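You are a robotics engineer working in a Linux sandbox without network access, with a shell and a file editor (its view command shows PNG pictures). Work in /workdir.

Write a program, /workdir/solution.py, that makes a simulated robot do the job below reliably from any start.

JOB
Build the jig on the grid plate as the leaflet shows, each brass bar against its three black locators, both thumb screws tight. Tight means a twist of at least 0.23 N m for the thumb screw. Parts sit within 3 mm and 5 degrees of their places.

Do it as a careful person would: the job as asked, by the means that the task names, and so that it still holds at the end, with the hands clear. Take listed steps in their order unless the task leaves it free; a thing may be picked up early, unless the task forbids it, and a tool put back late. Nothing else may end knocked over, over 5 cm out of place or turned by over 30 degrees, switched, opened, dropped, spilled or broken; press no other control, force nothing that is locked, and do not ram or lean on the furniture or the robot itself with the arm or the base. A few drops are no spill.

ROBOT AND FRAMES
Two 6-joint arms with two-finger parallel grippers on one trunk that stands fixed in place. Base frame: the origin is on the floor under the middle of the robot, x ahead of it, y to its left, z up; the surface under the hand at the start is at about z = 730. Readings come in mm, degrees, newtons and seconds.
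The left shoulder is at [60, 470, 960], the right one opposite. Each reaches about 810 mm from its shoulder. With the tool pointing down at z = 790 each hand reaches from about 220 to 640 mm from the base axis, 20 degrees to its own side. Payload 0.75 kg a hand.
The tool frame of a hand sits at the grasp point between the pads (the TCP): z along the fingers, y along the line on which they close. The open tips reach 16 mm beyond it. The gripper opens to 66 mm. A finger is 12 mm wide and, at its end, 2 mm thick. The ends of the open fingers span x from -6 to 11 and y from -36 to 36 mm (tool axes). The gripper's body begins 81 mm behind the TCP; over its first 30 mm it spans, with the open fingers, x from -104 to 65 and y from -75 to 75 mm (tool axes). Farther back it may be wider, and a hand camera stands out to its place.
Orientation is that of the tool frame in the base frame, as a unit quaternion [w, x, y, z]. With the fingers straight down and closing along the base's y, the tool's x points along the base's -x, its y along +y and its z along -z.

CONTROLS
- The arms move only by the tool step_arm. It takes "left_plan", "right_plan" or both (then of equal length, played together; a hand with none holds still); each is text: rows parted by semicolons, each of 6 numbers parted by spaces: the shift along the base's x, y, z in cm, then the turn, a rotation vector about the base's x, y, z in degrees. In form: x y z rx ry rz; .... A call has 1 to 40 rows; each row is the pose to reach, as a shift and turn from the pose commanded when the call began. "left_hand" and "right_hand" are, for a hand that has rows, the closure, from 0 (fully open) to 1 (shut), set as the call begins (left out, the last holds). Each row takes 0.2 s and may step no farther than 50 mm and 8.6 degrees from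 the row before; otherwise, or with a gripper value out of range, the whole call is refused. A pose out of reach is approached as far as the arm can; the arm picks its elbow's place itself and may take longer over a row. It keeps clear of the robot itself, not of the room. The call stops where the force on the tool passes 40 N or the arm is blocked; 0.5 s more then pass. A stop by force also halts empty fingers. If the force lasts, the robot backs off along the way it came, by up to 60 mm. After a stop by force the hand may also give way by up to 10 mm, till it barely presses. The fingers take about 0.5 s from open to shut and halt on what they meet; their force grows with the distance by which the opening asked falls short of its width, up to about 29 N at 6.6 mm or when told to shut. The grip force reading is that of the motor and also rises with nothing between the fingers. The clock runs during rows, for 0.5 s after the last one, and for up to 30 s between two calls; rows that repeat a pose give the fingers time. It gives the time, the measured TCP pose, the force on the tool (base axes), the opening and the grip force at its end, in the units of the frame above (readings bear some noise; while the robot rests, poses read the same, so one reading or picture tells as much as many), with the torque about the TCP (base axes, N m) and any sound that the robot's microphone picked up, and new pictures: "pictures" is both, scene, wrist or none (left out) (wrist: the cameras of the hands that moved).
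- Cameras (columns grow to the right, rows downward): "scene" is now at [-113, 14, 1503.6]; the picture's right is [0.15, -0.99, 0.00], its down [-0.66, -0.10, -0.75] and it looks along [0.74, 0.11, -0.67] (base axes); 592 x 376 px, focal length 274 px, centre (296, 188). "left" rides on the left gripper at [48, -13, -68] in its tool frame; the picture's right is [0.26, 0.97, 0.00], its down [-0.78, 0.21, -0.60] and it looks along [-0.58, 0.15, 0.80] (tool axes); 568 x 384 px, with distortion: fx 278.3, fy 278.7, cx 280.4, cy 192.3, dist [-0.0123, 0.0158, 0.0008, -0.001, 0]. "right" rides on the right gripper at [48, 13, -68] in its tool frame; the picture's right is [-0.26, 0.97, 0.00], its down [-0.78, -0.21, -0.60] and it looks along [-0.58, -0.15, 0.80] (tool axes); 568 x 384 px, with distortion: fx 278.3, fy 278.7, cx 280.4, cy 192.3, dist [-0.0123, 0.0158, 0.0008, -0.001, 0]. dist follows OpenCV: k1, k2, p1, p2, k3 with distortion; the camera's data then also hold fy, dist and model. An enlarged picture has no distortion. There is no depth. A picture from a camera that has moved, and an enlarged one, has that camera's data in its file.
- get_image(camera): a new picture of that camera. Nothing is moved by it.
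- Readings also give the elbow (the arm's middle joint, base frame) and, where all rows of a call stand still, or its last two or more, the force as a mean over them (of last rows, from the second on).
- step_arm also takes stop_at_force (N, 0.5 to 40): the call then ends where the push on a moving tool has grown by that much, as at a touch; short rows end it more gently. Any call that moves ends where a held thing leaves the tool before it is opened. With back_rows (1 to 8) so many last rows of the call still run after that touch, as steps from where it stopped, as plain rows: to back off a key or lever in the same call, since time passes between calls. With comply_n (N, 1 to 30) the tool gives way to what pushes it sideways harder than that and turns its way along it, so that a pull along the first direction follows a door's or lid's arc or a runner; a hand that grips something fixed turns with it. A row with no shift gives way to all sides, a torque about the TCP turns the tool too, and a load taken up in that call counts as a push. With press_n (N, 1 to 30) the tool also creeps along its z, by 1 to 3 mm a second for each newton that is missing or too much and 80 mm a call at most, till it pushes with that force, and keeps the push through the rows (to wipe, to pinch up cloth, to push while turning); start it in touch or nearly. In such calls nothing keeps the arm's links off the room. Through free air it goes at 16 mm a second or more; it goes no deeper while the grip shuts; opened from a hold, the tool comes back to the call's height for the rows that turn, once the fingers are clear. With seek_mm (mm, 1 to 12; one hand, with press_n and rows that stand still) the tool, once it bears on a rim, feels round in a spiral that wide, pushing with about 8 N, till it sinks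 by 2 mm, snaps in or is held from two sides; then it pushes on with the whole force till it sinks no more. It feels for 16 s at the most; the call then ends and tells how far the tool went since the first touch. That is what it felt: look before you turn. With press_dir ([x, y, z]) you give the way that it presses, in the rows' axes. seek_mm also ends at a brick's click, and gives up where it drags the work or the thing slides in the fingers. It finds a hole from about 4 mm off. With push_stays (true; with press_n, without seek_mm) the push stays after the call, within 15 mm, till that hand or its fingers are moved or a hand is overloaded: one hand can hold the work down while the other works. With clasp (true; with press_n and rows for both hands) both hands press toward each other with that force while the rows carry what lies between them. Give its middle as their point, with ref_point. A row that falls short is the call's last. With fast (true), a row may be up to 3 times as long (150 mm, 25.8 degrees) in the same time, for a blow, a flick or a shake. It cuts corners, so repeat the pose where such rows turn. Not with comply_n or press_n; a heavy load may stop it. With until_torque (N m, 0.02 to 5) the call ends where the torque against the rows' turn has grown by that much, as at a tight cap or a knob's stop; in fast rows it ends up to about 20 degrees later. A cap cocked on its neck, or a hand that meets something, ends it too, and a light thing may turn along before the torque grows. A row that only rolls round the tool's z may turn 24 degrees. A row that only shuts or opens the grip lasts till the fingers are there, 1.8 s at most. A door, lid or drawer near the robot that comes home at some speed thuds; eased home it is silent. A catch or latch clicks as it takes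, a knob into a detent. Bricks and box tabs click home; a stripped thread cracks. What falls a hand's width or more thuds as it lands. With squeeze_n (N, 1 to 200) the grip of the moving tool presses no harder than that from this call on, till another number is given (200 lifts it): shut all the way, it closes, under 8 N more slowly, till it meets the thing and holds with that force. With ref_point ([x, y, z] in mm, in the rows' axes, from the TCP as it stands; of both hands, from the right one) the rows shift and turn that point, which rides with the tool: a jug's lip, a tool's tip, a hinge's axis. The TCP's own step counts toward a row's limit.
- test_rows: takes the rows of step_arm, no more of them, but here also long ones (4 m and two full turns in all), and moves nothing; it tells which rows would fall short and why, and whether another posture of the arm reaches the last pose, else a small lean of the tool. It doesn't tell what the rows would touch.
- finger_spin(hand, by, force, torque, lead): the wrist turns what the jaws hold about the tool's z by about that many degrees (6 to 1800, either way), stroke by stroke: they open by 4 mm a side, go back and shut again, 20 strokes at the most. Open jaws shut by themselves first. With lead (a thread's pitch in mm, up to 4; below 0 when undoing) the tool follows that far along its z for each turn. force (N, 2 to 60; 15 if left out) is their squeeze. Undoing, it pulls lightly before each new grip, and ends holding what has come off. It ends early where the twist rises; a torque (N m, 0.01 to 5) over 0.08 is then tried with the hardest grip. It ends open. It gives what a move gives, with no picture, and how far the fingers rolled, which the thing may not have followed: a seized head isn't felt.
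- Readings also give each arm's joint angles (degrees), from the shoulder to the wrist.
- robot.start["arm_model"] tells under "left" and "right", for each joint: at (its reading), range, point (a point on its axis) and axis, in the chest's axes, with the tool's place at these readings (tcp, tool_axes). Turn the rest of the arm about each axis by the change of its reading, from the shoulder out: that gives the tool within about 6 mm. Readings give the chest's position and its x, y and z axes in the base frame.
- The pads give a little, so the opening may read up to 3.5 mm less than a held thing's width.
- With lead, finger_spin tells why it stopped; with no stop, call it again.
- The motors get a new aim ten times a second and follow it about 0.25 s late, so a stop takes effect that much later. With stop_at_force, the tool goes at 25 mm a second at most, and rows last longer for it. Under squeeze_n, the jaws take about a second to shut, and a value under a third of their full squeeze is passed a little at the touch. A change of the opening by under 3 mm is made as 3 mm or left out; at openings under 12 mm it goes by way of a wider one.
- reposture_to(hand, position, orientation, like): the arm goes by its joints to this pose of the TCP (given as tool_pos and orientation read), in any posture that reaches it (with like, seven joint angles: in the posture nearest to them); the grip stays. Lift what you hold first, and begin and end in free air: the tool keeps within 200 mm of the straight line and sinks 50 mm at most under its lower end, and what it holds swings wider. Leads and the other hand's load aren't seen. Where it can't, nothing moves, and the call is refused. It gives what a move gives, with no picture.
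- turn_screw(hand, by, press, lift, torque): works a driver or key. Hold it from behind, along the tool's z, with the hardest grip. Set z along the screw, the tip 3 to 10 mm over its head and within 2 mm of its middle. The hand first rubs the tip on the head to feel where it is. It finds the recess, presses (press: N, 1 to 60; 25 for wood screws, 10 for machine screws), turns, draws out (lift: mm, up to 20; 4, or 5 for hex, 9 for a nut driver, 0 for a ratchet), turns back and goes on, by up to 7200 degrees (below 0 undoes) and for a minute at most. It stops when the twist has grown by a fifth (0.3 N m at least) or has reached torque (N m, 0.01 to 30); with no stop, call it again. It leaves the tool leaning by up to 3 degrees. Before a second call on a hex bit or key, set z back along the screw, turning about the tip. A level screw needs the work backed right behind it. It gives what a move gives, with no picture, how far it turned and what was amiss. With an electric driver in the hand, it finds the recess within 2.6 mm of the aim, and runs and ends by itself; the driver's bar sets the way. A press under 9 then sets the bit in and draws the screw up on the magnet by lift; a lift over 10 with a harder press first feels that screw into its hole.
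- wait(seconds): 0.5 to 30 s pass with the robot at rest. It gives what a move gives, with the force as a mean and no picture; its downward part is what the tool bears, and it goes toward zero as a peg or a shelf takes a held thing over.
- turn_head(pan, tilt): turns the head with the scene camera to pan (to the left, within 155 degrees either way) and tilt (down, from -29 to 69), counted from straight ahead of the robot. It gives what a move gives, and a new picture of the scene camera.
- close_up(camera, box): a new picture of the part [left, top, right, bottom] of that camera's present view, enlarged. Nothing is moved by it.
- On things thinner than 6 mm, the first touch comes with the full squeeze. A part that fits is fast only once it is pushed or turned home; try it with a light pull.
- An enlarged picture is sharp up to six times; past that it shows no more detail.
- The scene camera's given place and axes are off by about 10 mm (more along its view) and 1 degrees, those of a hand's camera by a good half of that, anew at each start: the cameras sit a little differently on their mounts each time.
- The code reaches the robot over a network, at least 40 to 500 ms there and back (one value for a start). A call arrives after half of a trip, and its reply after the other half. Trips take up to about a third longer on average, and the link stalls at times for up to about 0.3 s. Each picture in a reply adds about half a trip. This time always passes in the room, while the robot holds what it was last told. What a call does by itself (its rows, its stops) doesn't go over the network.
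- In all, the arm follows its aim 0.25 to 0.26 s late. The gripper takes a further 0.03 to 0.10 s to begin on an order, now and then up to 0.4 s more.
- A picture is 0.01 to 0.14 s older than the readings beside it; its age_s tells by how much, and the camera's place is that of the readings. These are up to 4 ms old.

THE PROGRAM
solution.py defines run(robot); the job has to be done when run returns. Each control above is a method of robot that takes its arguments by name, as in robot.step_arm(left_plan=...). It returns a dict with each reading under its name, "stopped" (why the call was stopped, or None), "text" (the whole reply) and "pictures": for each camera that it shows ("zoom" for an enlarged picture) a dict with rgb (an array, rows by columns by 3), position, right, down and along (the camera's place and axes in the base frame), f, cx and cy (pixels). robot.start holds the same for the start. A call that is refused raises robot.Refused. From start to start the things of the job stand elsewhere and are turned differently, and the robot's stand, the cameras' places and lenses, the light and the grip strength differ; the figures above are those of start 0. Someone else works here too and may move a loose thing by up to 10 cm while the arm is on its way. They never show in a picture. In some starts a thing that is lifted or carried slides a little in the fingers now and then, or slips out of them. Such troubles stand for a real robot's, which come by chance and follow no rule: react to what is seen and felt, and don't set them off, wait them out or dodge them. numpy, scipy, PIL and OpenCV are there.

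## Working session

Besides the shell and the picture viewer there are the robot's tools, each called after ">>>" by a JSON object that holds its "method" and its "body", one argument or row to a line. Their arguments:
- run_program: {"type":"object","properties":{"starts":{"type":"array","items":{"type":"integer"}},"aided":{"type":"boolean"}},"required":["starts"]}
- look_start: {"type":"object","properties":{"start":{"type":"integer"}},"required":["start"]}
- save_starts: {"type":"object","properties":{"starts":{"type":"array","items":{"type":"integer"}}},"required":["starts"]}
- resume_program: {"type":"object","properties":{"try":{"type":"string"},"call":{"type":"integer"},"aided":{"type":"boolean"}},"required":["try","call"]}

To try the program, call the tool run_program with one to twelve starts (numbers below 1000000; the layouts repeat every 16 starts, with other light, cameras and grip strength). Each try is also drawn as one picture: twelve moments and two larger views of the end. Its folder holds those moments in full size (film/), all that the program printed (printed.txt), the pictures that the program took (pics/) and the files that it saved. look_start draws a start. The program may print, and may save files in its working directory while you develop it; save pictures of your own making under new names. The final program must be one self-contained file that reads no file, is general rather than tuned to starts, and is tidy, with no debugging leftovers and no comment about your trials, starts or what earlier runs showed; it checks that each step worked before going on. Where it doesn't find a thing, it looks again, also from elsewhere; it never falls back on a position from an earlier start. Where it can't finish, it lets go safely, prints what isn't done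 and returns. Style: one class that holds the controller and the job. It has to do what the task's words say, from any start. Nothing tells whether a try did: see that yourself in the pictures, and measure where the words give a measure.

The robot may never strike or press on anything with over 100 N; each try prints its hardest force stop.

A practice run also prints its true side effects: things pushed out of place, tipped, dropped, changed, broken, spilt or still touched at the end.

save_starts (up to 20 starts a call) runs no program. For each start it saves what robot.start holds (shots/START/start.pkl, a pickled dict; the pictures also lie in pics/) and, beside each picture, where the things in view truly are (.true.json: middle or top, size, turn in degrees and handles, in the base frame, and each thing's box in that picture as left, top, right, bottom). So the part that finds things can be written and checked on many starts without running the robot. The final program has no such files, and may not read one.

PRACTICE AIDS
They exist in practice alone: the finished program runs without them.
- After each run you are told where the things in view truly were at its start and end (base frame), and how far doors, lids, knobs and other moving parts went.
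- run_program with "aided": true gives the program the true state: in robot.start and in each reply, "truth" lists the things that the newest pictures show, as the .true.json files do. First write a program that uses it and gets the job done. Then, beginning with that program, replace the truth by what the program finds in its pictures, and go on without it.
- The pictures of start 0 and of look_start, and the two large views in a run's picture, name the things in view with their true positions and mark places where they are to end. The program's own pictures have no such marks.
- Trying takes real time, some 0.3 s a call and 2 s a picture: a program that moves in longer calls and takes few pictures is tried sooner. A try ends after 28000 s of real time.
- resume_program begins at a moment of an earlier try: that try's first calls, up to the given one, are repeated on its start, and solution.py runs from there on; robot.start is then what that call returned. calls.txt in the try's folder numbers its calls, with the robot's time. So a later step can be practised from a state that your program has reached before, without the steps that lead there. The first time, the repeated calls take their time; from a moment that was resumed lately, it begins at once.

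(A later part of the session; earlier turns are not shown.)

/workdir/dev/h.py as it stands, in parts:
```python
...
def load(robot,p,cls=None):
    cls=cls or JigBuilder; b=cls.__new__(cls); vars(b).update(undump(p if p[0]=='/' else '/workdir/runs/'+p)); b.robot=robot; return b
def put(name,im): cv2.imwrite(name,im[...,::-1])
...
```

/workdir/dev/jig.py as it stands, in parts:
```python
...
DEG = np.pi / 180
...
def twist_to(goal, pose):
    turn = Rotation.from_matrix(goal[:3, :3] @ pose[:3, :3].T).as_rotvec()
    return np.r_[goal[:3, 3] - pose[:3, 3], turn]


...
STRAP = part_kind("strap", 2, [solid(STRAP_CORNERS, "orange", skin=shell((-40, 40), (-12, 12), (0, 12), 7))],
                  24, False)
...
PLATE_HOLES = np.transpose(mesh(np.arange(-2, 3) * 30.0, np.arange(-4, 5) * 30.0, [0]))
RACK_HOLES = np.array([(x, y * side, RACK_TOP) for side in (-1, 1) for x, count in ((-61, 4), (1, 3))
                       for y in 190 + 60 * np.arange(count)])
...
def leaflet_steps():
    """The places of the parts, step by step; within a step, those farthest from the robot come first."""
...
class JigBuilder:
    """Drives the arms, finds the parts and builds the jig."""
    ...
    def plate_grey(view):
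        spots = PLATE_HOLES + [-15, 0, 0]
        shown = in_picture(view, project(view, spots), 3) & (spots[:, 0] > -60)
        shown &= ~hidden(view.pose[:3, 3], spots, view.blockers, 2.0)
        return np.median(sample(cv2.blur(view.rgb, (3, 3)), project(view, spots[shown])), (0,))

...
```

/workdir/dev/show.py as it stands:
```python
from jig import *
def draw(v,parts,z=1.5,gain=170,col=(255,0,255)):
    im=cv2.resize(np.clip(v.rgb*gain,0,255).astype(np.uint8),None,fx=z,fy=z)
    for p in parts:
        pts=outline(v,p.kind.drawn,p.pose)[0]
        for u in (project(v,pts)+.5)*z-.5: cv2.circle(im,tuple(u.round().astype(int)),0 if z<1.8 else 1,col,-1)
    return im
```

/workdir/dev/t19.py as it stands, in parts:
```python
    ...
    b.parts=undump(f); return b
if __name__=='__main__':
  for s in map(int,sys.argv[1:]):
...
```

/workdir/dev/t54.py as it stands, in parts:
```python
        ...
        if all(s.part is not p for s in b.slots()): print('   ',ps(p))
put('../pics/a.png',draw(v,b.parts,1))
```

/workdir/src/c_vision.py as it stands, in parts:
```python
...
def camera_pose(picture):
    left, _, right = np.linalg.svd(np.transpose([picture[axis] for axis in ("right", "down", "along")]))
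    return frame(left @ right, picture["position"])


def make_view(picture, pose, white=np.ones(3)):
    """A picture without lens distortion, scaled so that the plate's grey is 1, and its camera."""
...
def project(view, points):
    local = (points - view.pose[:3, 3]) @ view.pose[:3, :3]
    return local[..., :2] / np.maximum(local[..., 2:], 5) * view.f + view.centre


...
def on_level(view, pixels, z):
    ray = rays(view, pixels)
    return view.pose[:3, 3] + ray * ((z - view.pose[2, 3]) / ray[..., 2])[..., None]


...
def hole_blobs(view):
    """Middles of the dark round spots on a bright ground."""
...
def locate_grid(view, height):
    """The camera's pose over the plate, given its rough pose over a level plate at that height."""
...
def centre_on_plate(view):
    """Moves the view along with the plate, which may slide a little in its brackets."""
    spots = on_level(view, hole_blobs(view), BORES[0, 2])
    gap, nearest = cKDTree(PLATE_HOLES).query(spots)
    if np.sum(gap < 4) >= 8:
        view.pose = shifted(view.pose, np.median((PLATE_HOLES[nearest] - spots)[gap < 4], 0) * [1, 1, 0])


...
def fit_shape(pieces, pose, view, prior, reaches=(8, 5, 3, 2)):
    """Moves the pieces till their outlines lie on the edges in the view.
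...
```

```bash
cd /workdir && cat dev/pm.py && cat runs/034_start1015/printed.txt && tail -150 runs/034_start1015/calls.txt | cut -c1-150 | awk 'NR<=75'; ls runs/034_start1015/pics | grep png | tail -100 | tr '\n' ' '
```

```text
import sys,glob,cv2,numpy as np
# pm.py RUN cols scale from to : montage of the wrist pictures of a run
run,cols,sc,a,b=sys.argv[1],int(sys.argv[2]),float(sys.argv[3]),int(sys.argv[4]),int(sys.argv[5]); ims=[]
for f in sorted(glob.glob('/workdir/runs/%s/pics/*.png'%run),key=lambda f:int(f.split('/')[-1].split('_')[0])):
    n=f.split('/')[-1][:-4]
    if a<=int(n.split('_')[0])<=b and ('left' in n or 'right' in n):
        im=cv2.resize(cv2.imread(f)[::-1,::-1],(int(568*sc),int(384*sc)),interpolation=cv2.INTER_AREA); cv2.putText(im,n,(3,14),0,.45,(0,255,255),1); ims.append(im)
while len(ims)%cols: ims.append(ims[0]*0)
cv2.imwrite('/workdir/pics/a.png',np.vstack([np.hstack(ims[i:i+cols]) for i in range(0,len(ims),cols)]))
the left arm was stopped in row 7 (left hand): the held thing left the tool; the commanded pose is now the measured one
the brass bar does not sit in its place
stopped: gave up on a locator
not done: locator at (60, -60) on the plate
not done: brass bar at (-4, -60) on the plate
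not done: strap at (0, 90) on the plate
not done: strap at (0, -90) on the plate
not done: thumb screw at (0, 90) on the plate
not done: thumb screw at (0, -90) on the plate
396 826.4 s step_arm
397 830.8 s step_arm
398 830.8 s close_up
399 831.1 s close_up
400 831.2 s close_up
401 831.2 s close_up
402 831.3 s close_up
403 831.4 s close_up
404 845.5 s step_arm
405 857.8 s step_arm
406 863.6 s step_arm
407 876.0 s step_arm
408 880.5 s step_arm
409 889.3 s step_arm
410 889.4 s close_up
411 889.5 s close_up
412 889.6 s close_up
413 889.7 s close_up
414 889.7 s close_up
415 889.8 s close_up
416 904.3 s step_arm
417 909.9 s step_arm
418 919.1 s step_arm
419 923.0 s step_arm
420 927.0 s step_arm
421 932.5 s step_arm
422 943.7 s step_arm
423 947.9 s step_arm
424 952.7 s step_arm
425 968.7 s step_arm
426 968.8 s close_up
427 968.8 s close_up
428 968.9 s close_up
429 969.0 s close_up
430 969.1 s close_up
431 969.2 s close_up
432 985.1 s step_arm
433 992.2 s step_arm
434 1001.9 s step_arm
435 1002.0 s close_up
436 1002.1 s close_up
437 1002.2 s close_up
438 1002.3 s close_up
439 1002.3 s close_up
440 1002.4 s close_up
441 1017.9 s step_arm
442 1023.4 s step_arm
443 1029.9 s step_arm
444 1036.2 s step_arm
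445 1046.2 s step_arm
446 1051.0 s step_arm
447 1059.1 s step_arm
448 1064.0 s step_arm
449 1076.6 s step_arm
450 1081.6 s step_arm
451 1085.0 s step_arm
452 1091.4 s step_arm
453 1091.4 s close_up
454 1091.5 s close_up
455 1091.6 s close_up
456 1091.7 s close_up
457 1091.8 s close_up
458 1091.9 s close_up
459 1105.6 s step_arm
460 1110.1 s step_arm
461 1116.0 s step_arm
462 1122.4 s step_arm
463 1127.0 s step_arm
464 1134.1 s step_arm
465 1142.8 s step_arm
466 1146.3 s step_arm
467 1158.2 s step_arm
468 1158.3 s close_up
469 1158.4 s close_up
470 1158.5 s close_up
486_left.png 488_zoom.png 489_zoom.png 490_zoom.png 491_zoom.png 492_zoom.png 493_zoom.png 494_left.png 496_left.png 497_left.png 498_left.png 500_right.png 502_left.png 505_right.png 506_right.png 508_zoom.png 509_zoom.png 510_zoom.png 511_zoom.png 512_zoom.png 513_zoom.png 514_left.png 515_left.png 516_left.png 518_right.png 519_right.png 521_right.png 522_right.png 524_zoom.png 525_zoom.png 526_zoom.png 527_zoom.png 528_zoom.png 529_zoom.png 530_left.png 531_left.png 532_left.png 534_left.png 535_left.png 536_left.png 537_left.png 539_zoom.png 540_zoom.png 541_zoom.png 542_zoom.png 543_zoom.png 544_zoom.png 545_right.png 547_right.png 549_zoom.png 550_zoom.png 551_zoom.png 552_zoom.png 553_zoom.png 554_zoom.png 555_left.png 556_left.png 557_left.png 558_left.png 559_left.png 560_left.png 563_zoom.png 564_zoom.png 565_zoom.png 566_zoom.png 567_zoom.png 568_zoom.png 569_left.png 570_left.png 571_left.png 572_left.png 573_left.png 575_zoom.png 576_zoom.png 577_zoom.png 578_zoom.png 579_zoom.png 580_zoom.png 581_right.png 583_right.png 584_right.png 585_right.png 587_zoom.png 588_zoom.png 589_zoom.png 590_zoom.png 591_zoom.png 592_zoom.png 593_left.png 594_left.png 595_left.png 596_left.png 597_left.png 599_left.png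 601_zoom.png 602_zoom.png 603_zoom.png 604_zoom.png 605_zoom.png 606_zoom.png 
```

View /workdir/runs/034_start1015/film.png

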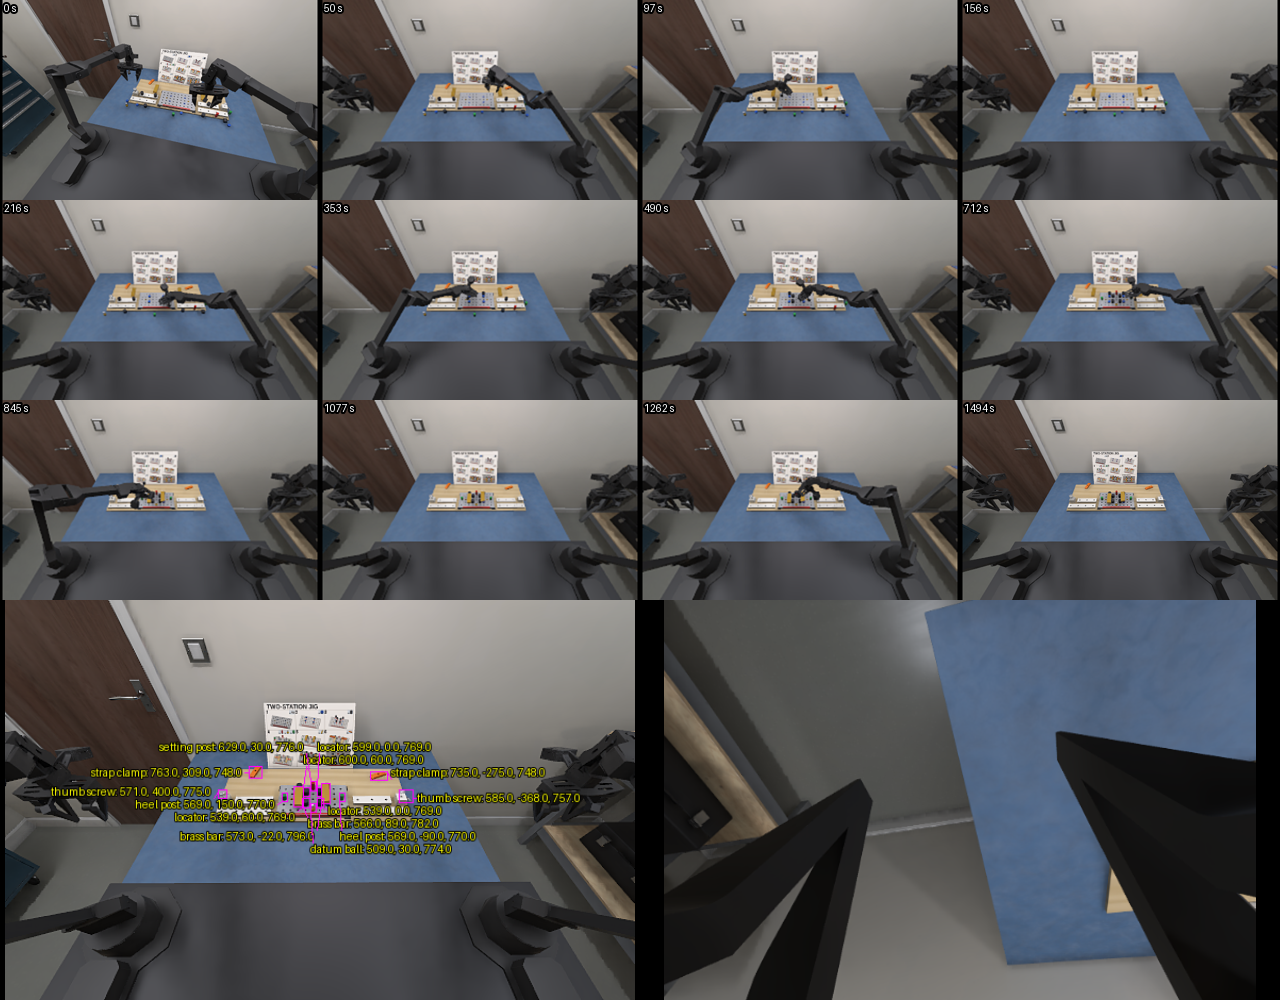

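```bash
cd /workdir && ls runs/034_start1015/pics | grep png | awk -F_ '$1>=405 && $1<=486' | tr '\n' ' '; sed -n 365,397p runs/034_start1015/calls.txt | tr '\n' ';'; cat runs/034_start1015/pics/486_left.json | head -30; python3 dev/pm.py 034_start1015 4 0.66 425 460
```

```text
405_zoom.png 406_zoom.png 407_zoom.png 408_zoom.png 409_zoom.png 410_left.png 416_left.png 417_left.png 425_left.png 427_right.png 434_right.png 435_right.png 444_right.png 448_zoom.png 449_zoom.png 450_zoom.png 451_zoom.png 452_zoom.png 453_zoom.png 454_left.png 456_left.png 457_left.png 458_left.png 459_left.png 461_zoom.png 462_zoom.png 463_zoom.png 464_zoom.png 465_zoom.png 466_zoom.png 467_right.png 469_right.png 470_right.png 472_left.png 473_left.png 475_right.png 476_right.png 479_zoom.png 480_zoom.png 481_zoom.png 482_zoom.png 483_zoom.png 484_zoom.png 485_left.png 486_left.png 365 759.7 s step_arm;366 761.4 s step_arm;367 763.2 s step_arm;368 766.9 s step_arm;369 768.6 s step_arm;370 769.7 s step_arm;371 770.9 s step_arm;372 772.1 s step_arm;373 773.9 s step_arm;374 776.6 s step_arm;375 778.2 s step_arm;376 780.8 s step_arm;377 785.9 s step_arm;378 790.5 s step_arm;379 793.8 s step_arm;380 795.0 s step_arm;381 796.8 s step_arm;382 797.9 s step_arm;383 799.7 s step_arm;384 801.4 s step_arm;385 805.1 s step_arm;386 807.0 s step_arm;387 808.2 s step_arm;388 809.3 s step_arm;389 810.5 s step_arm;390 811.7 s step_arm;391 813.4 s step_arm;392 816.6 s step_arm;393 818.0 s step_arm;394 820.5 s step_arm;395 824.6 s step_arm;396 826.4 s step_arm;397 830.8 s step_arm;{"position": [616.6, 48.0, 969.3], "right": [-0.9015, -0.4055, 0.1512], "down": [-0.4287, 0.8847, -0.1833], "along": [-0.0595, -0.2301, -0.9714], "f": 278.3, "cx": 280.4, "cy": 192.3, "fy": 278.7, "dist": [-0.0123, 0.0158, 0.0008, -0.001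, 0], "model": "radial", "age_s": 0.021}
```

View /workdir/pics/a.png

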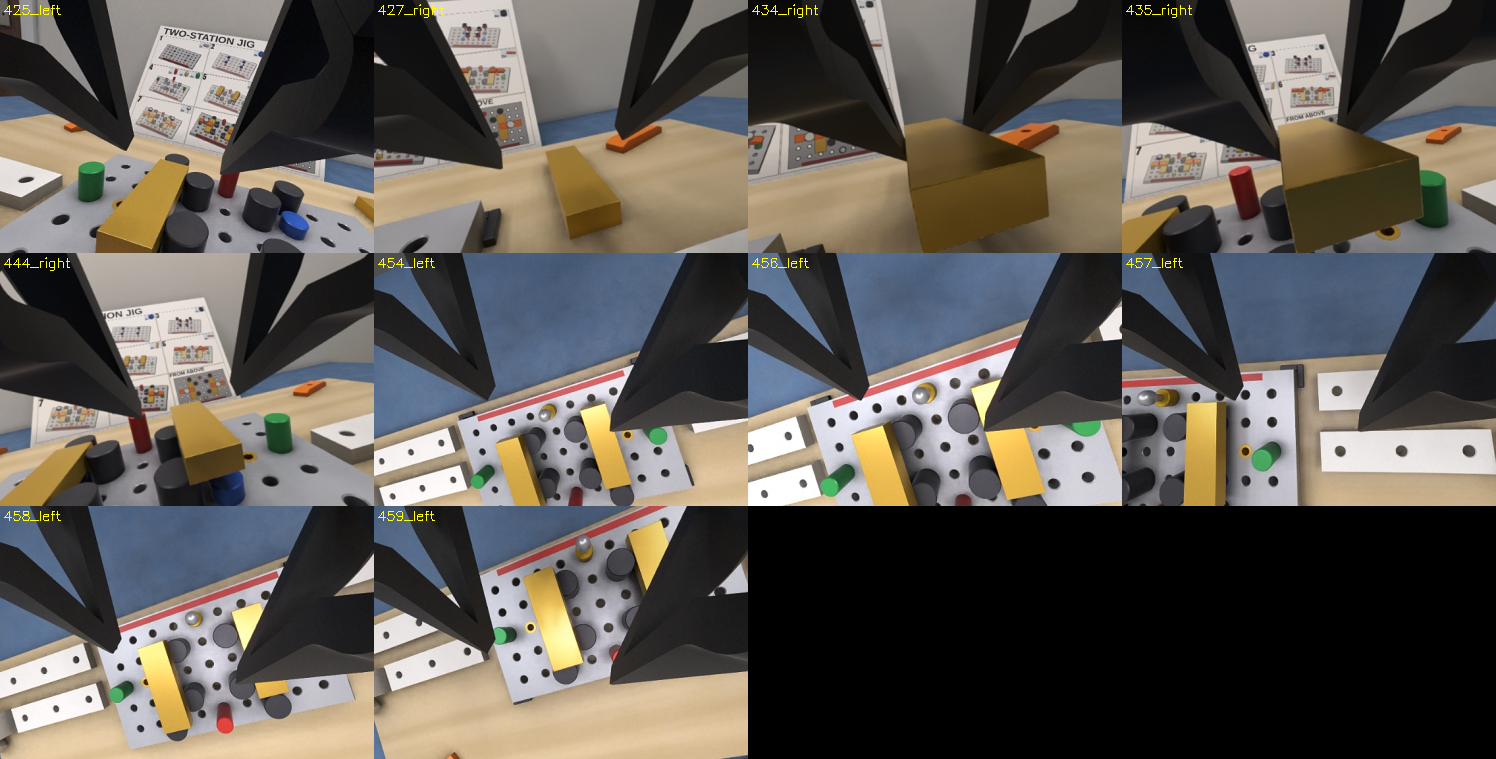

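```bash
cd /workdir && ls runs/034_start1008/pics | grep png | awk -F_ '$1>=440' | grep -v zoom | head -40 | tr '\n' ' '; echo; ls runs/034_start1008/pics | grep zoom.png | awk -F_ '$1>=440 {print $1}' | head -40 | tr '\n' ' '; python3 dev/pm.py 034_start1008 4 0.66 478 560
```

```text
440_right.png 446_right.png 447_right.png 455_right.png 464_right.png 469_right.png 470_right.png 478_right.png 486_right.png 494_right.png 495_right.png 502_right.png 510_right.png 511_right.png 520_right.png 521_right.png 529_right.png 537_left.png 538_left.png 543_left.png 544_left.png 556_left.png 566_left.png 575_left.png 584_left.png 592_left.png 594_left.png 599_left.png 607_right.png 609_left.png 620_left.png 629_left.png 638_left.png 648_left.png 657_right.png 660_left.png 670_left.png 671_left.png 681_left.png 691_left.png 
458 459 460 461 462 463 480 481 482 483 484 485 504 505 506 507 508 509 531 532 533 534 535 536 560 561 562 563 564 565 578 579 580 581 582 583 601 602 603 604 
```

View /workdir/pics/a.png

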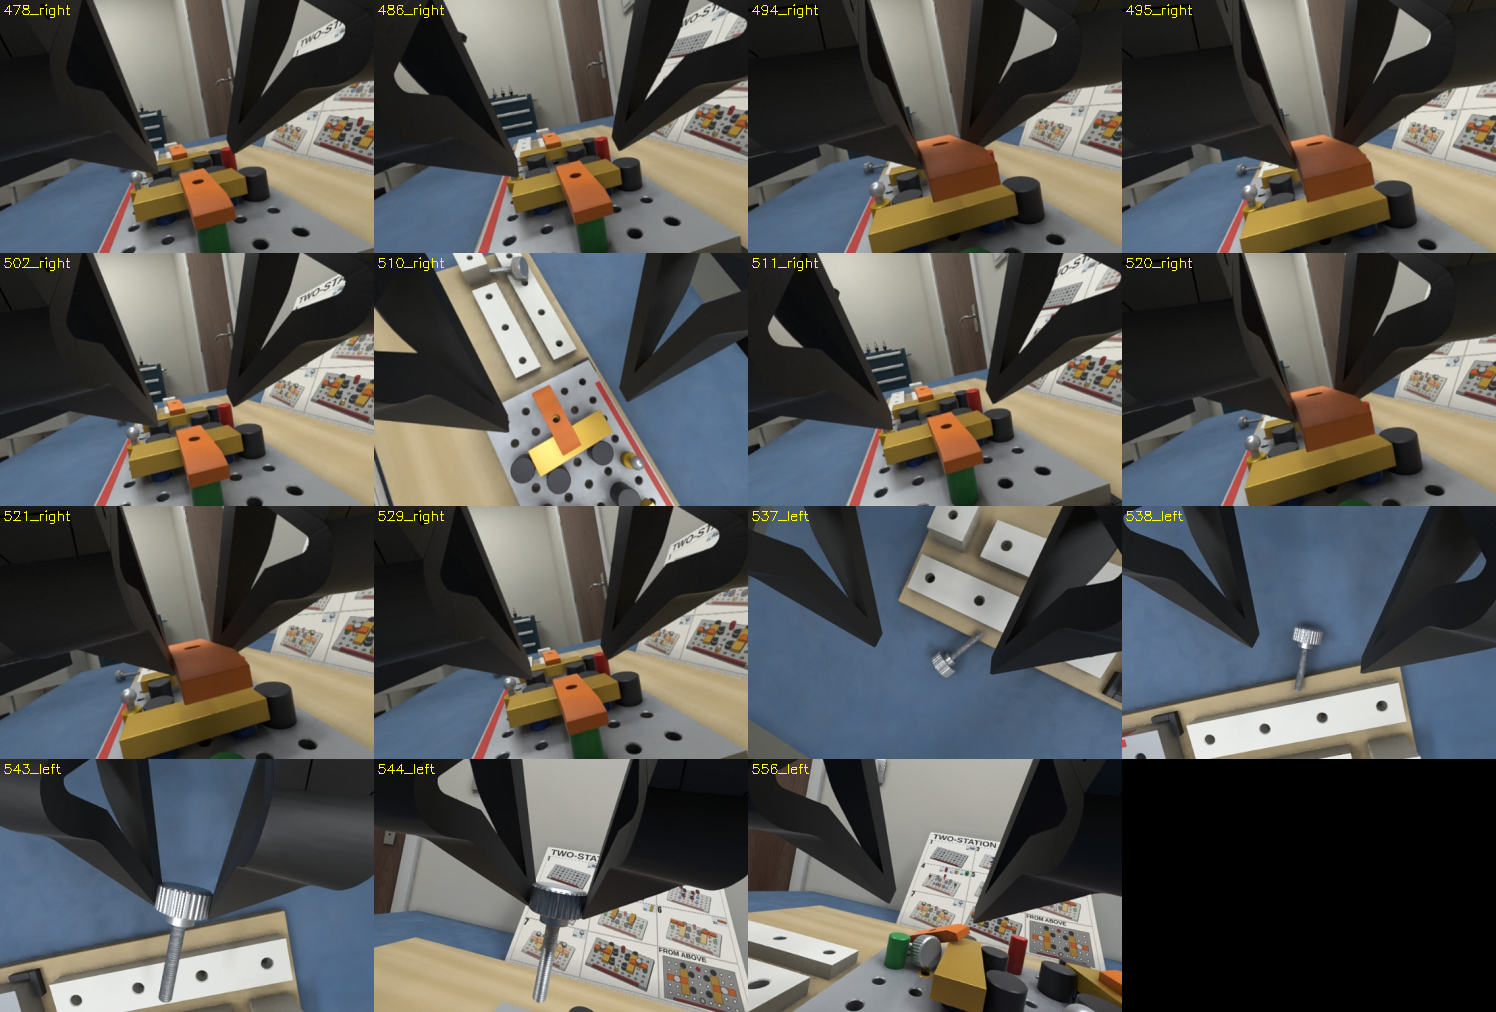

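```bash
cd /workdir && ls runs/034_start1039/pics | grep png | awk -F_ '$1>=480' | grep -v zoom | head -70 | tr '\n' ' '; echo; ls runs/034_start1039/pics | grep zoom.png | awk -F_ '$1>=480 {print $1}' | head -70 | tr '\n' ' '; python3 dev/pm.py 034_start1039 5 0.53 560 720
```

```text
484_right.png 493_right.png 497_right.png 498_right.png 507_right.png 509_left.png 516_left.png 517_left.png 527_left.png 528_left.png 539_left.png 540_left.png 549_left.png 550_left.png 559_left.png 560_left.png 571_left.png 573_right.png 581_right.png 582_right.png 589_right.png 598_right.png 611_right.png 619_right.png 627_right.png 633_right.png 642_right.png 650_left.png 655_left.png 656_left.png 662_left.png 664_right.png 672_right.png 673_right.png 681_right.png 690_right.png 698_right.png 703_right.png 704_right.png 713_right.png 718_right.png 726_right.png 732_right.png 733_right.png 742_right.png 750_left.png 751_left.png 755_left.png 756_left.png 764_left.png 767_right.png 775_right.png 776_right.png 782_right.png 783_right.png 791_right.png 799_right.png 805_right.png 806_right.png 815_right.png 825_left.png 829_left.png 830_left.png 841_left.png 845_left.png 847_left.png 850_left.png 852_left.png 854_left.png 857_left.png 
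487 488 489 490 491 492 644 645 646 647 648 649 692 693 694 695 696 697 720 721 722 723 724 725 744 745 746 747 748 749 793 794 795 796 797 798 819 820 821 822 823 824 935 936 937 938 939 940 
```

View /workdir/pics/a.png

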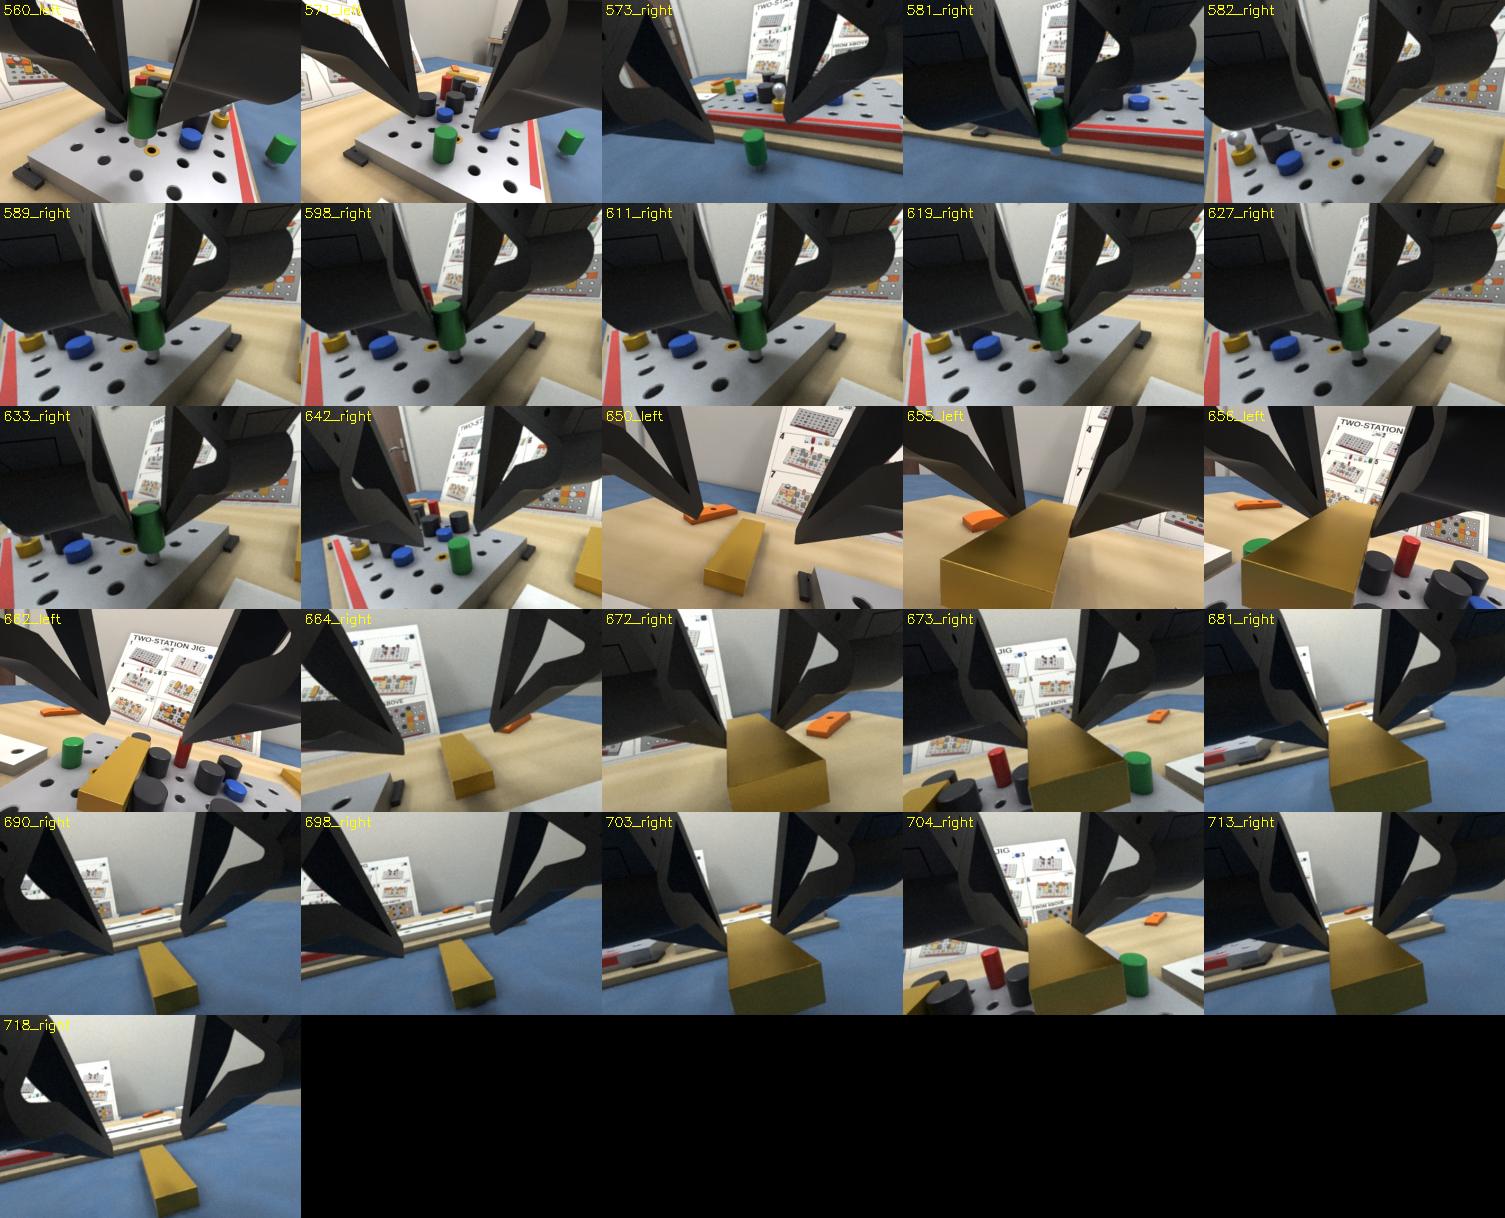

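```bash
cd /workdir && awk '{printf "%s:%s%s ", $1,$2,($4=="close_up"?"z":"")}' runs/034_start1039/calls.txt | tr ' ' '\n' | awk -F: '$1>=575 && $1<=770' | tr '\n' ' '; python3 dev/pm.py 034_start1039 5 0.53 726 830
```

```text
575:1312.0 576:1313.4 577:1314.5 578:1315.7 579:1316.9 580:1318.4 581:1320.2 582:1321.4 583:1322.7 584:1325.1 585:1329.8 586:1329.9z 587:1330.0z 588:1330.1z 589:1330.2z 590:1330.3z 591:1330.4z 592:1340.1 593:1343.6 594:1345.3 595:1347.1 596:1348.8 597:1352.6 598:1354.2 599:1355.4 600:1357.2 601:1359.9 602:1361.3 603:1363.9 604:1369.2 605:1373.8 606:1377.6 607:1378.7 608:1379.9 609:1381.1 610:1382.2 611:1384.0 612:1385.8 613:1387.5 614:1391.2 615:1392.9 616:1394.1 617:1395.2 618:1396.4 619:1398.2 620:1401.6 621:1403.2 622:1409.7 623:1411.8 624:1412.9 625:1414.1 626:1415.2 627:1416.4 628:1418.0 629:1419.3 630:1421.7 631:1425.3 632:1425.3z 633:1425.5z 634:1425.6z 635:1425.7z 636:1425.8z 637:1425.8z 638:1434.9 639:1438.9 640:1440.0 641:1442.0 642:1443.8 643:1445.8 644:1451.9 645:1454.5 646:1455.7 647:1456.9 648:1458.0 649:1459.2 650:1461.0 651:1464.8 652:1466.3 653:1472.8 654:1474.8 655:1476.0 656:1477.6 657:1478.9 658:1481.3 659:1484.9 660:1485.0z 661:1485.1z 662:1485.2z 663:1485.3z 664:1485.4z 665:1485.5z 666:1494.1 667:1498.0 668:1500.0 669:1501.1 670:1502.9 671:1504.8 672:1511.0 673:1512.9 674:1514.1 675:1515.2 676:1516.4 677:1517.5 678:1519.3 679:1523.1 680:1524.5 681:1527.2 682:1532.7 683:1532.7z 684:1532.8z 685:1532.9z 686:1533.0z 687:1533.1z 688:1533.2z 689:1541.9 690:1544.8 691:1548.4 692:1550.2 693:1551.9 694:1553.7 695:1557.0 696:1558.9 697:1560.1 698:1561.3 699:1562.4 700:1563.6 701:1565.2 702:1567.4 703:1569.5 704:1576.0 705:1580.6 706:1587.8 707:1589.6 708:1590.8 709:1592.0 710:1593.9 711:1596.7 712:1598.0 713:1600.6 714:1603.2 715:1606.5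 716:1608.3 717:1609.5 718:1610.7 719:1612.4 720:1614.2 721:1620.5 722:1622.4 723:1623.5 724:1624.7 725:1625.9 726:1627.0 727:1628.6 728:1629.9 729:1632.3 730:1636.9 731:1636.9z 732:1637.0z 733:1637.1z 734:1637.2z 735:1637.3z 736:1637.4z 737:1645.1 738:1648.3 739:1650.1 740:1651.2 741:1652.4 742:1654.2 743:1656.0 744:1657.7 745:1659.6 746:1660.7 747:1661.9 748:1663.0 749:1664.2 750:1665.8 751:1667.1 752:1669.5 753:1671.8 754:1673.6 755:1677.3 756:1677.4z 757:1677.5z 758:1677.6z 759:1677.7z 760:1677.8z 761:1677.9z 762:1685.8 763:1689.4 764:1691.3 765:1693.1 766:1695.5 767:1702.7 768:1704.6 769:1705.8 770:1706.9 
```

View /workdir/pics/a.png

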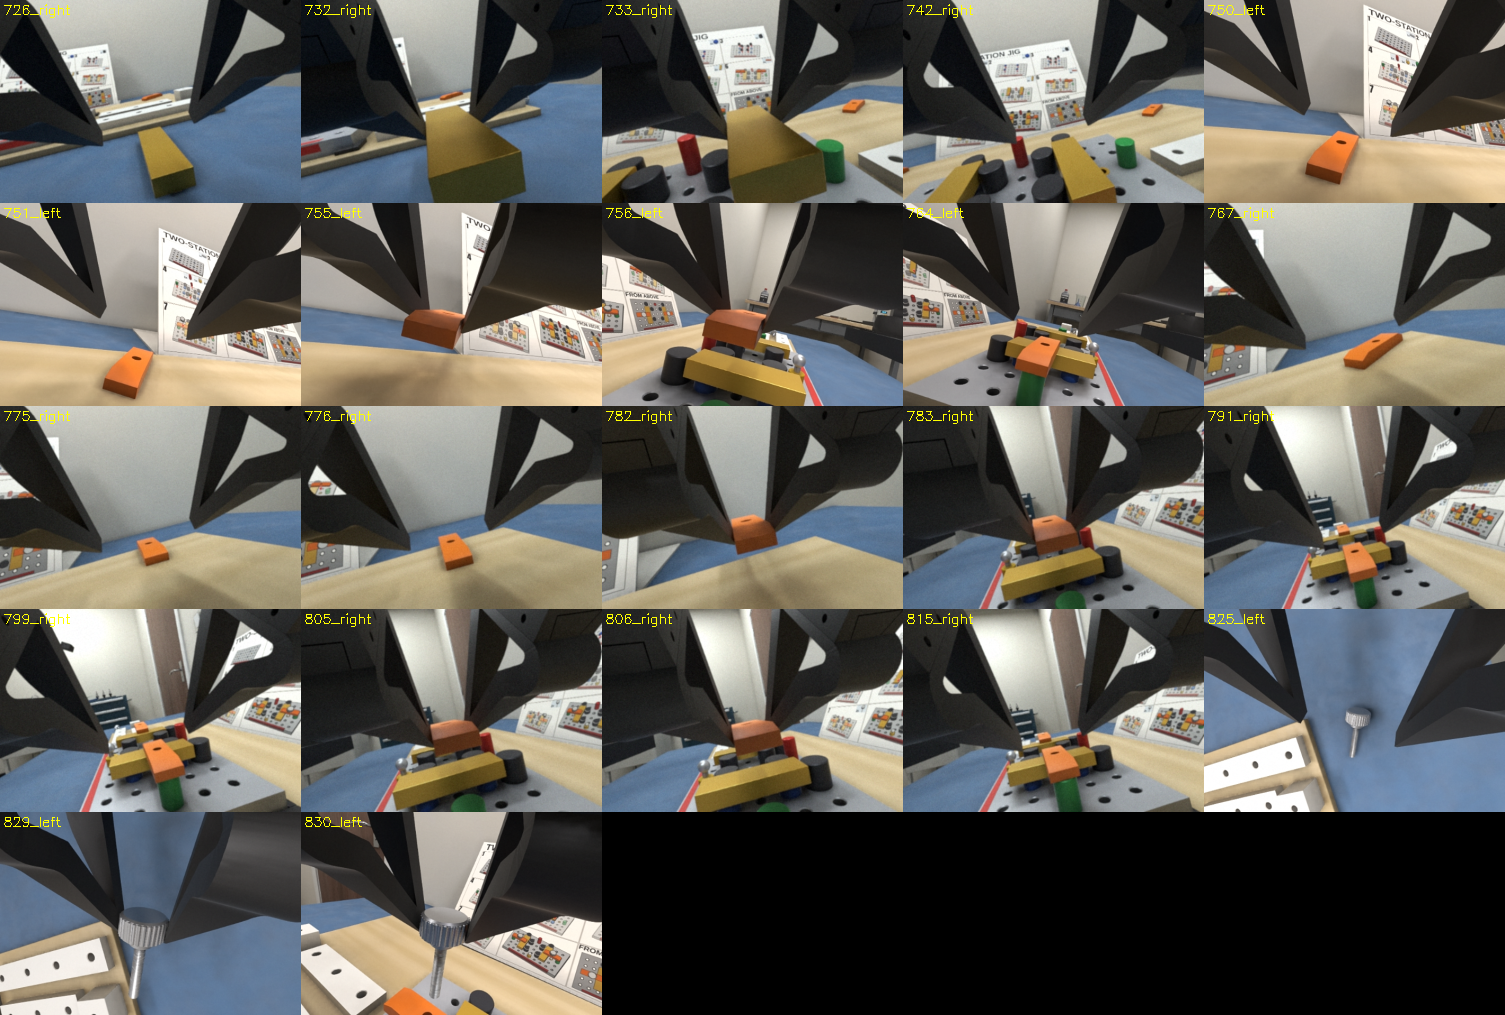

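```bash
cd /workdir/dev && cat > sv.py <<'E'
from h import *
import glob,json,os
def pic(f):
    p=json.load(open(f[:-3]+'json')); p['rgb']=cv2.imread(f)[...,::-1]; return p
def surveys(run):
    F=sorted(glob.glob('/workdir/runs/%s/pics/*_zoom.png'%run),key=lambda f:int(os.path.basename(f).split('_')[0])); G=[]
    for f in F:
        n=int(os.path.basename(f).split('_')[0])
        if G and n-G[-1][-1][0]<=1: G[-1].append((n,f))
        else: G.append([(n,f)])
    pose=white=None
    for g in G:
        P=[make_view(p,camera_pose(p),200.) for p in (pic(f) for _,f in g)]
        c=np.max([p.centre for p in P],0); size=np.max([c-p.centre+p.rgb.shape[1::-1] for p in P],0).astype(int)
        v=Record(f=P[0].f,centre=c,pose=P[0].pose,rgb=np.zeros((size[1],size[0],3),np.float32),blockers=[])
        for p in P: cv2.warpAffine(p.rgb,np.c_[np.eye(2),v.centre-p.centre],v.rgb.shape[1::-1],v.rgb,cv2.INTER_LINEAR,cv2.BORDER_TRANSPARENT)
        if pose is None: pose=v.pose=locate_grid(v,762); white=JigBuilder.plate_grey(v)
        v.pose=pose; v.rgb/=white; yield g[0][0],v
if __name__=='__main__':
    ims=[]
    for n,v in surveys(sys.argv[1]):
        p0=v.pose; spots=on_level(v,hole_blobs(v),-.6); gap,near=cKDTree(PLATE_HOLES).query(spots); ok=gap<9
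        d=(spots-PLATE_HOLES[near])[ok]; H=PLATE_HOLES[near][ok]; txt='%d n%d shift %s yaw %.2f'%(n,ok.sum(),np.median(d,0)[:2].round(1),-np.polyfit(H[:,1],d[:,0],1)[0]/DEG)
        gap,near=cKDTree(RACK_HOLES).query(on_level(v,hole_blobs(v),-6.6)); txt+=' rack %s'%np.median((on_level(v,hole_blobs(v),-6.6)-RACK_HOLES[near])[gap<9],0)[:2].round(1)
        if n>=int(sys.argv[2]):
            centre_on_plate(v); steps=leaflet_steps()
            for sl in steps[3]+steps[4]:
                v.blockers=[(o.kind.pieces,o.pose) for st in steps[:(4 if sl.kind is STRAP else 3)] for o in st]
                pose,sup=fit_shape(sl.kind.drawn,sl.pose,v,lambda pose:twist_to(pose,sl.pose)/[9,9,.3,.01,.01,1]); t=twist_to(pose,sl.pose)
                txt+=' | %s %.1f %.1f %.1fdeg s%.2f'%(sl.kind.name[:5],t[0],t[1],t[5]/DEG,sup)
            c=project(v,np.zeros(3)).astype(int); im=np.clip(v.rgb[c[1]-130:c[1]+90,c[0]-190:c[0]+190]*170,0,255).astype(np.uint8); im=cv2.resize(im,None,fx=1.35,fy=1.35); cv2.putText(im,str(n),(3,14),0,.45,(255,255,0),1); ims.append(im)
        print(txt)
    ims=ims[:9]
    while len(ims)%3: ims.append(ims[0]*0)
    put('../pics/a.png',np.vstack([np.hstack(ims[i:i+3]) for i in range(0,len(ims),3)]))
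E
python3 sv.py 034_start1039 690
```

```text
5 n45 shift [-0.2  0. ] yaw -0.02 rack [ 0.8 -0. ]
39 n45 shift [-0.3  0. ] yaw -0.01 rack [ 0.8 -0.1]
184 n41 shift [-0.1  0.1] yaw 0.00 rack [0.8 0. ]
216 n40 shift [-0.1  0.1] yaw -0.02 rack [0.8 0. ]
263 n40 shift [-0.1  0. ] yaw -0.02 rack [ 0.8 -0. ]
276 n40 shift [-0.1  0.1] yaw -0.02 rack [0.8 0. ]
308 n40 shift [-0.1  0. ] yaw -0.02 rack [ 0.8 -0. ]
333 n41 shift [-0.1  0.1] yaw -0.02 rack [0.8 0. ]
487 n31 shift [-0.5 -0.3] yaw -0.26 rack [0.8 0.1]
644 n24 shift [-0.4 -0.3] yaw -0.25 rack [0.9 0.1]
692 n24 shift [-0.4 -0.2] yaw -0.18 rack [1.  0.1] | brass 0.7 -0.6 0.0deg s0.84 | brass 1.0 0.7 -0.4deg s0.21 | strap 0.8 -2.7 -3.1deg s0.05 | strap 0.1 0.4 3.5deg s0.09
720 n23 shift [-0.4 -0.2] yaw -0.18 rack [1.  0.1] | brass 0.7 -0.6 0.1deg s0.84 | brass 1.3 0.8 -0.4deg s0.15 | strap -0.5 -6.7 -4.7deg s0.08 | strap 0.3 0.5 3.5deg s0.06
744 n22 shift [-0.3 -0.1] yaw -0.17 rack [1.  0.1] | brass 0.6 -0.7 0.0deg s0.84 | brass 0.4 0.4 -0.3deg s0.93 | strap -0.0 -4.1 -4.4deg s0.04 | strap -2.8 5.5 6.5deg s0.04
793 n18 shift [-0.4 -0.1] yaw -0.19 rack [1.  0.1] | brass 0.7 -0.6 0.1deg s0.74 | brass 0.4 0.3 -0.3deg s0.82 | strap 0.9 1.4 -0.4deg s0.83 | strap -0.2 -2.5 -0.9deg s0.89
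819 n18 shift [-0.5 -0.1] yaw -0.19 rack [1.  0.1] | brass 0.8 -0.6 0.1deg s0.73 | brass 0.3 0.3 -0.2deg s0.83 | strap 1.0 1.4 -0.4deg s0.83 | strap -0.8 1.5 -0.0deg s0.88
935 n16 shift [-3.1 -0.1] yaw 0.89 rack [-2.5 -0.1] | brass -1.7 0.2 1.0deg s0.75 | brass -2.4 -4.9 -2.2deg s0.70 | strap -2.2 0.6 -3.8deg s0.65 | strap -0.6 -0.3 1.5deg s0.71
```

View /workdir/pics/a.png

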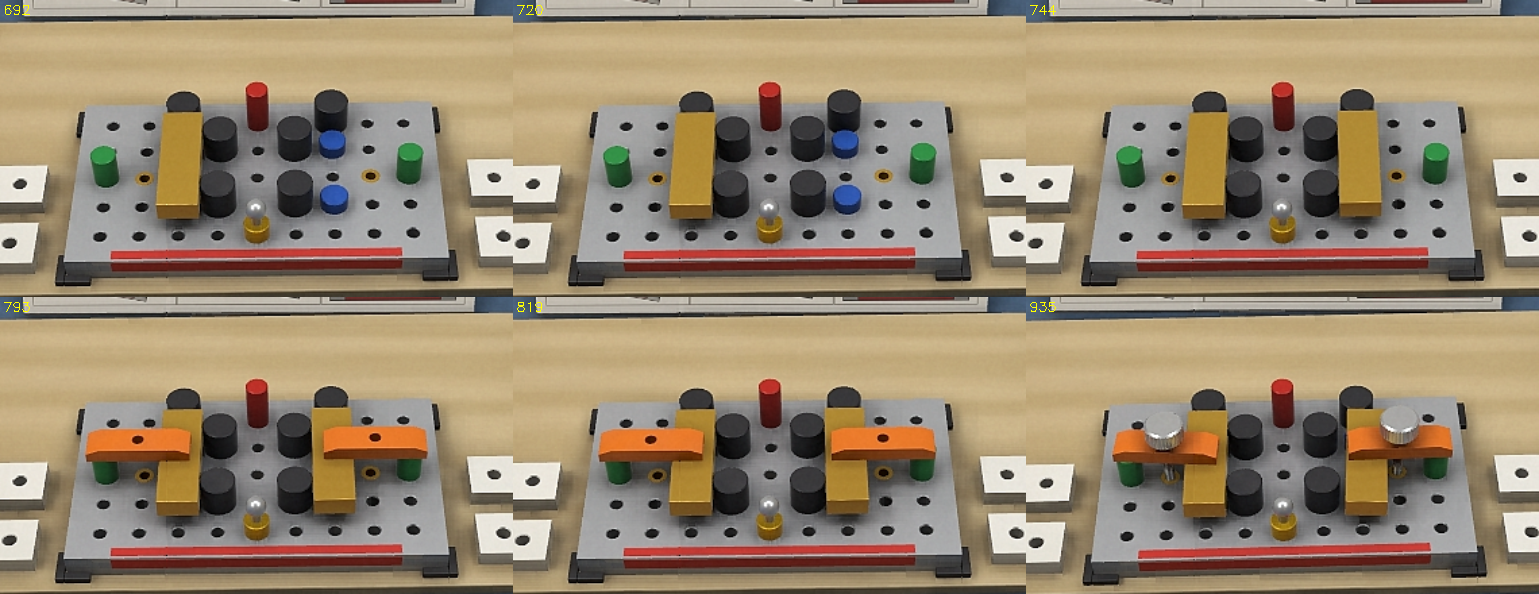

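```bash
cd /workdir && python3 dev/pm.py 034_start1039 6 0.44 830 934; awk '{printf "%s:%s%s ", $1,$2,($4=="close_up"?"z":"")}' runs/034_start1039/calls.txt | tr ' ' '\n' | awk -F: '$1>=762' | tr '\n' ' '
```

```text
762:1685.8 763:1689.4 764:1691.3 765:1693.1 766:1695.5 767:1702.7 768:1704.6 769:1705.8 770:1706.9 771:1708.5 772:1710.5 773:1711.6 774:1712.8 775:1714.0 776:1715.5 777:1716.9 778:1719.5 779:1721.9 780:1723.3 781:1726.5 782:1731.5 783:1736.3 784:1742.4 785:1747.2 786:1752.4 787:1757.2 788:1762.4 789:1767.2 790:1773.2 791:1774.5 792:1779.2 793:1784.4 794:1789.3 795:1794.5 796:1799.3 797:1804.9 798:1810.0 799:1815.2 800:1820.0 801:1826.1 802:1827.3 803:1828.5 804:1833.2 805:1838.4 806:1843.3 807:1848.5 808:1849.7 809:1854.5 810:1855.8 811:1858.8 812:1863.0 813:1866.4 814:1870.2 815:1872.0 816:1873.2 817:1874.9 818:1877.1 819:1883.4 820:1885.3 821:1886.5 822:1887.7 823:1888.8 824:1890.0 825:1891.5 826:1893.5 827:1895.1 828:1896.3 829:1899.1 830:1901.9 831:1903.3 832:1906.1 833:1910.7 834:1914.9 835:1919.7 836:1924.0 837:1928.6 838:1932.8 839:1937.4 840:1941.8 841:1946.4 842:1950.8 843:1955.4 844:1959.7 845:1964.3 846:1968.5 847:1973.1 848:1977.3 849:1981.9 850:1986.1 851:1990.7 852:1994.9 853:1999.5 854:2003.7 855:2008.3 856:2012.5 857:2017.1 858:2021.4 859:2026.0 860:2030.2 861:2035.0 862:2039.6 863:2044.7 864:2049.3 865:2051.1 866:2053.9 867:2058.3 868:2058.4z 869:2058.5z 870:2058.6z 871:2058.7z 872:2058.8z 873:2058.9z 
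```

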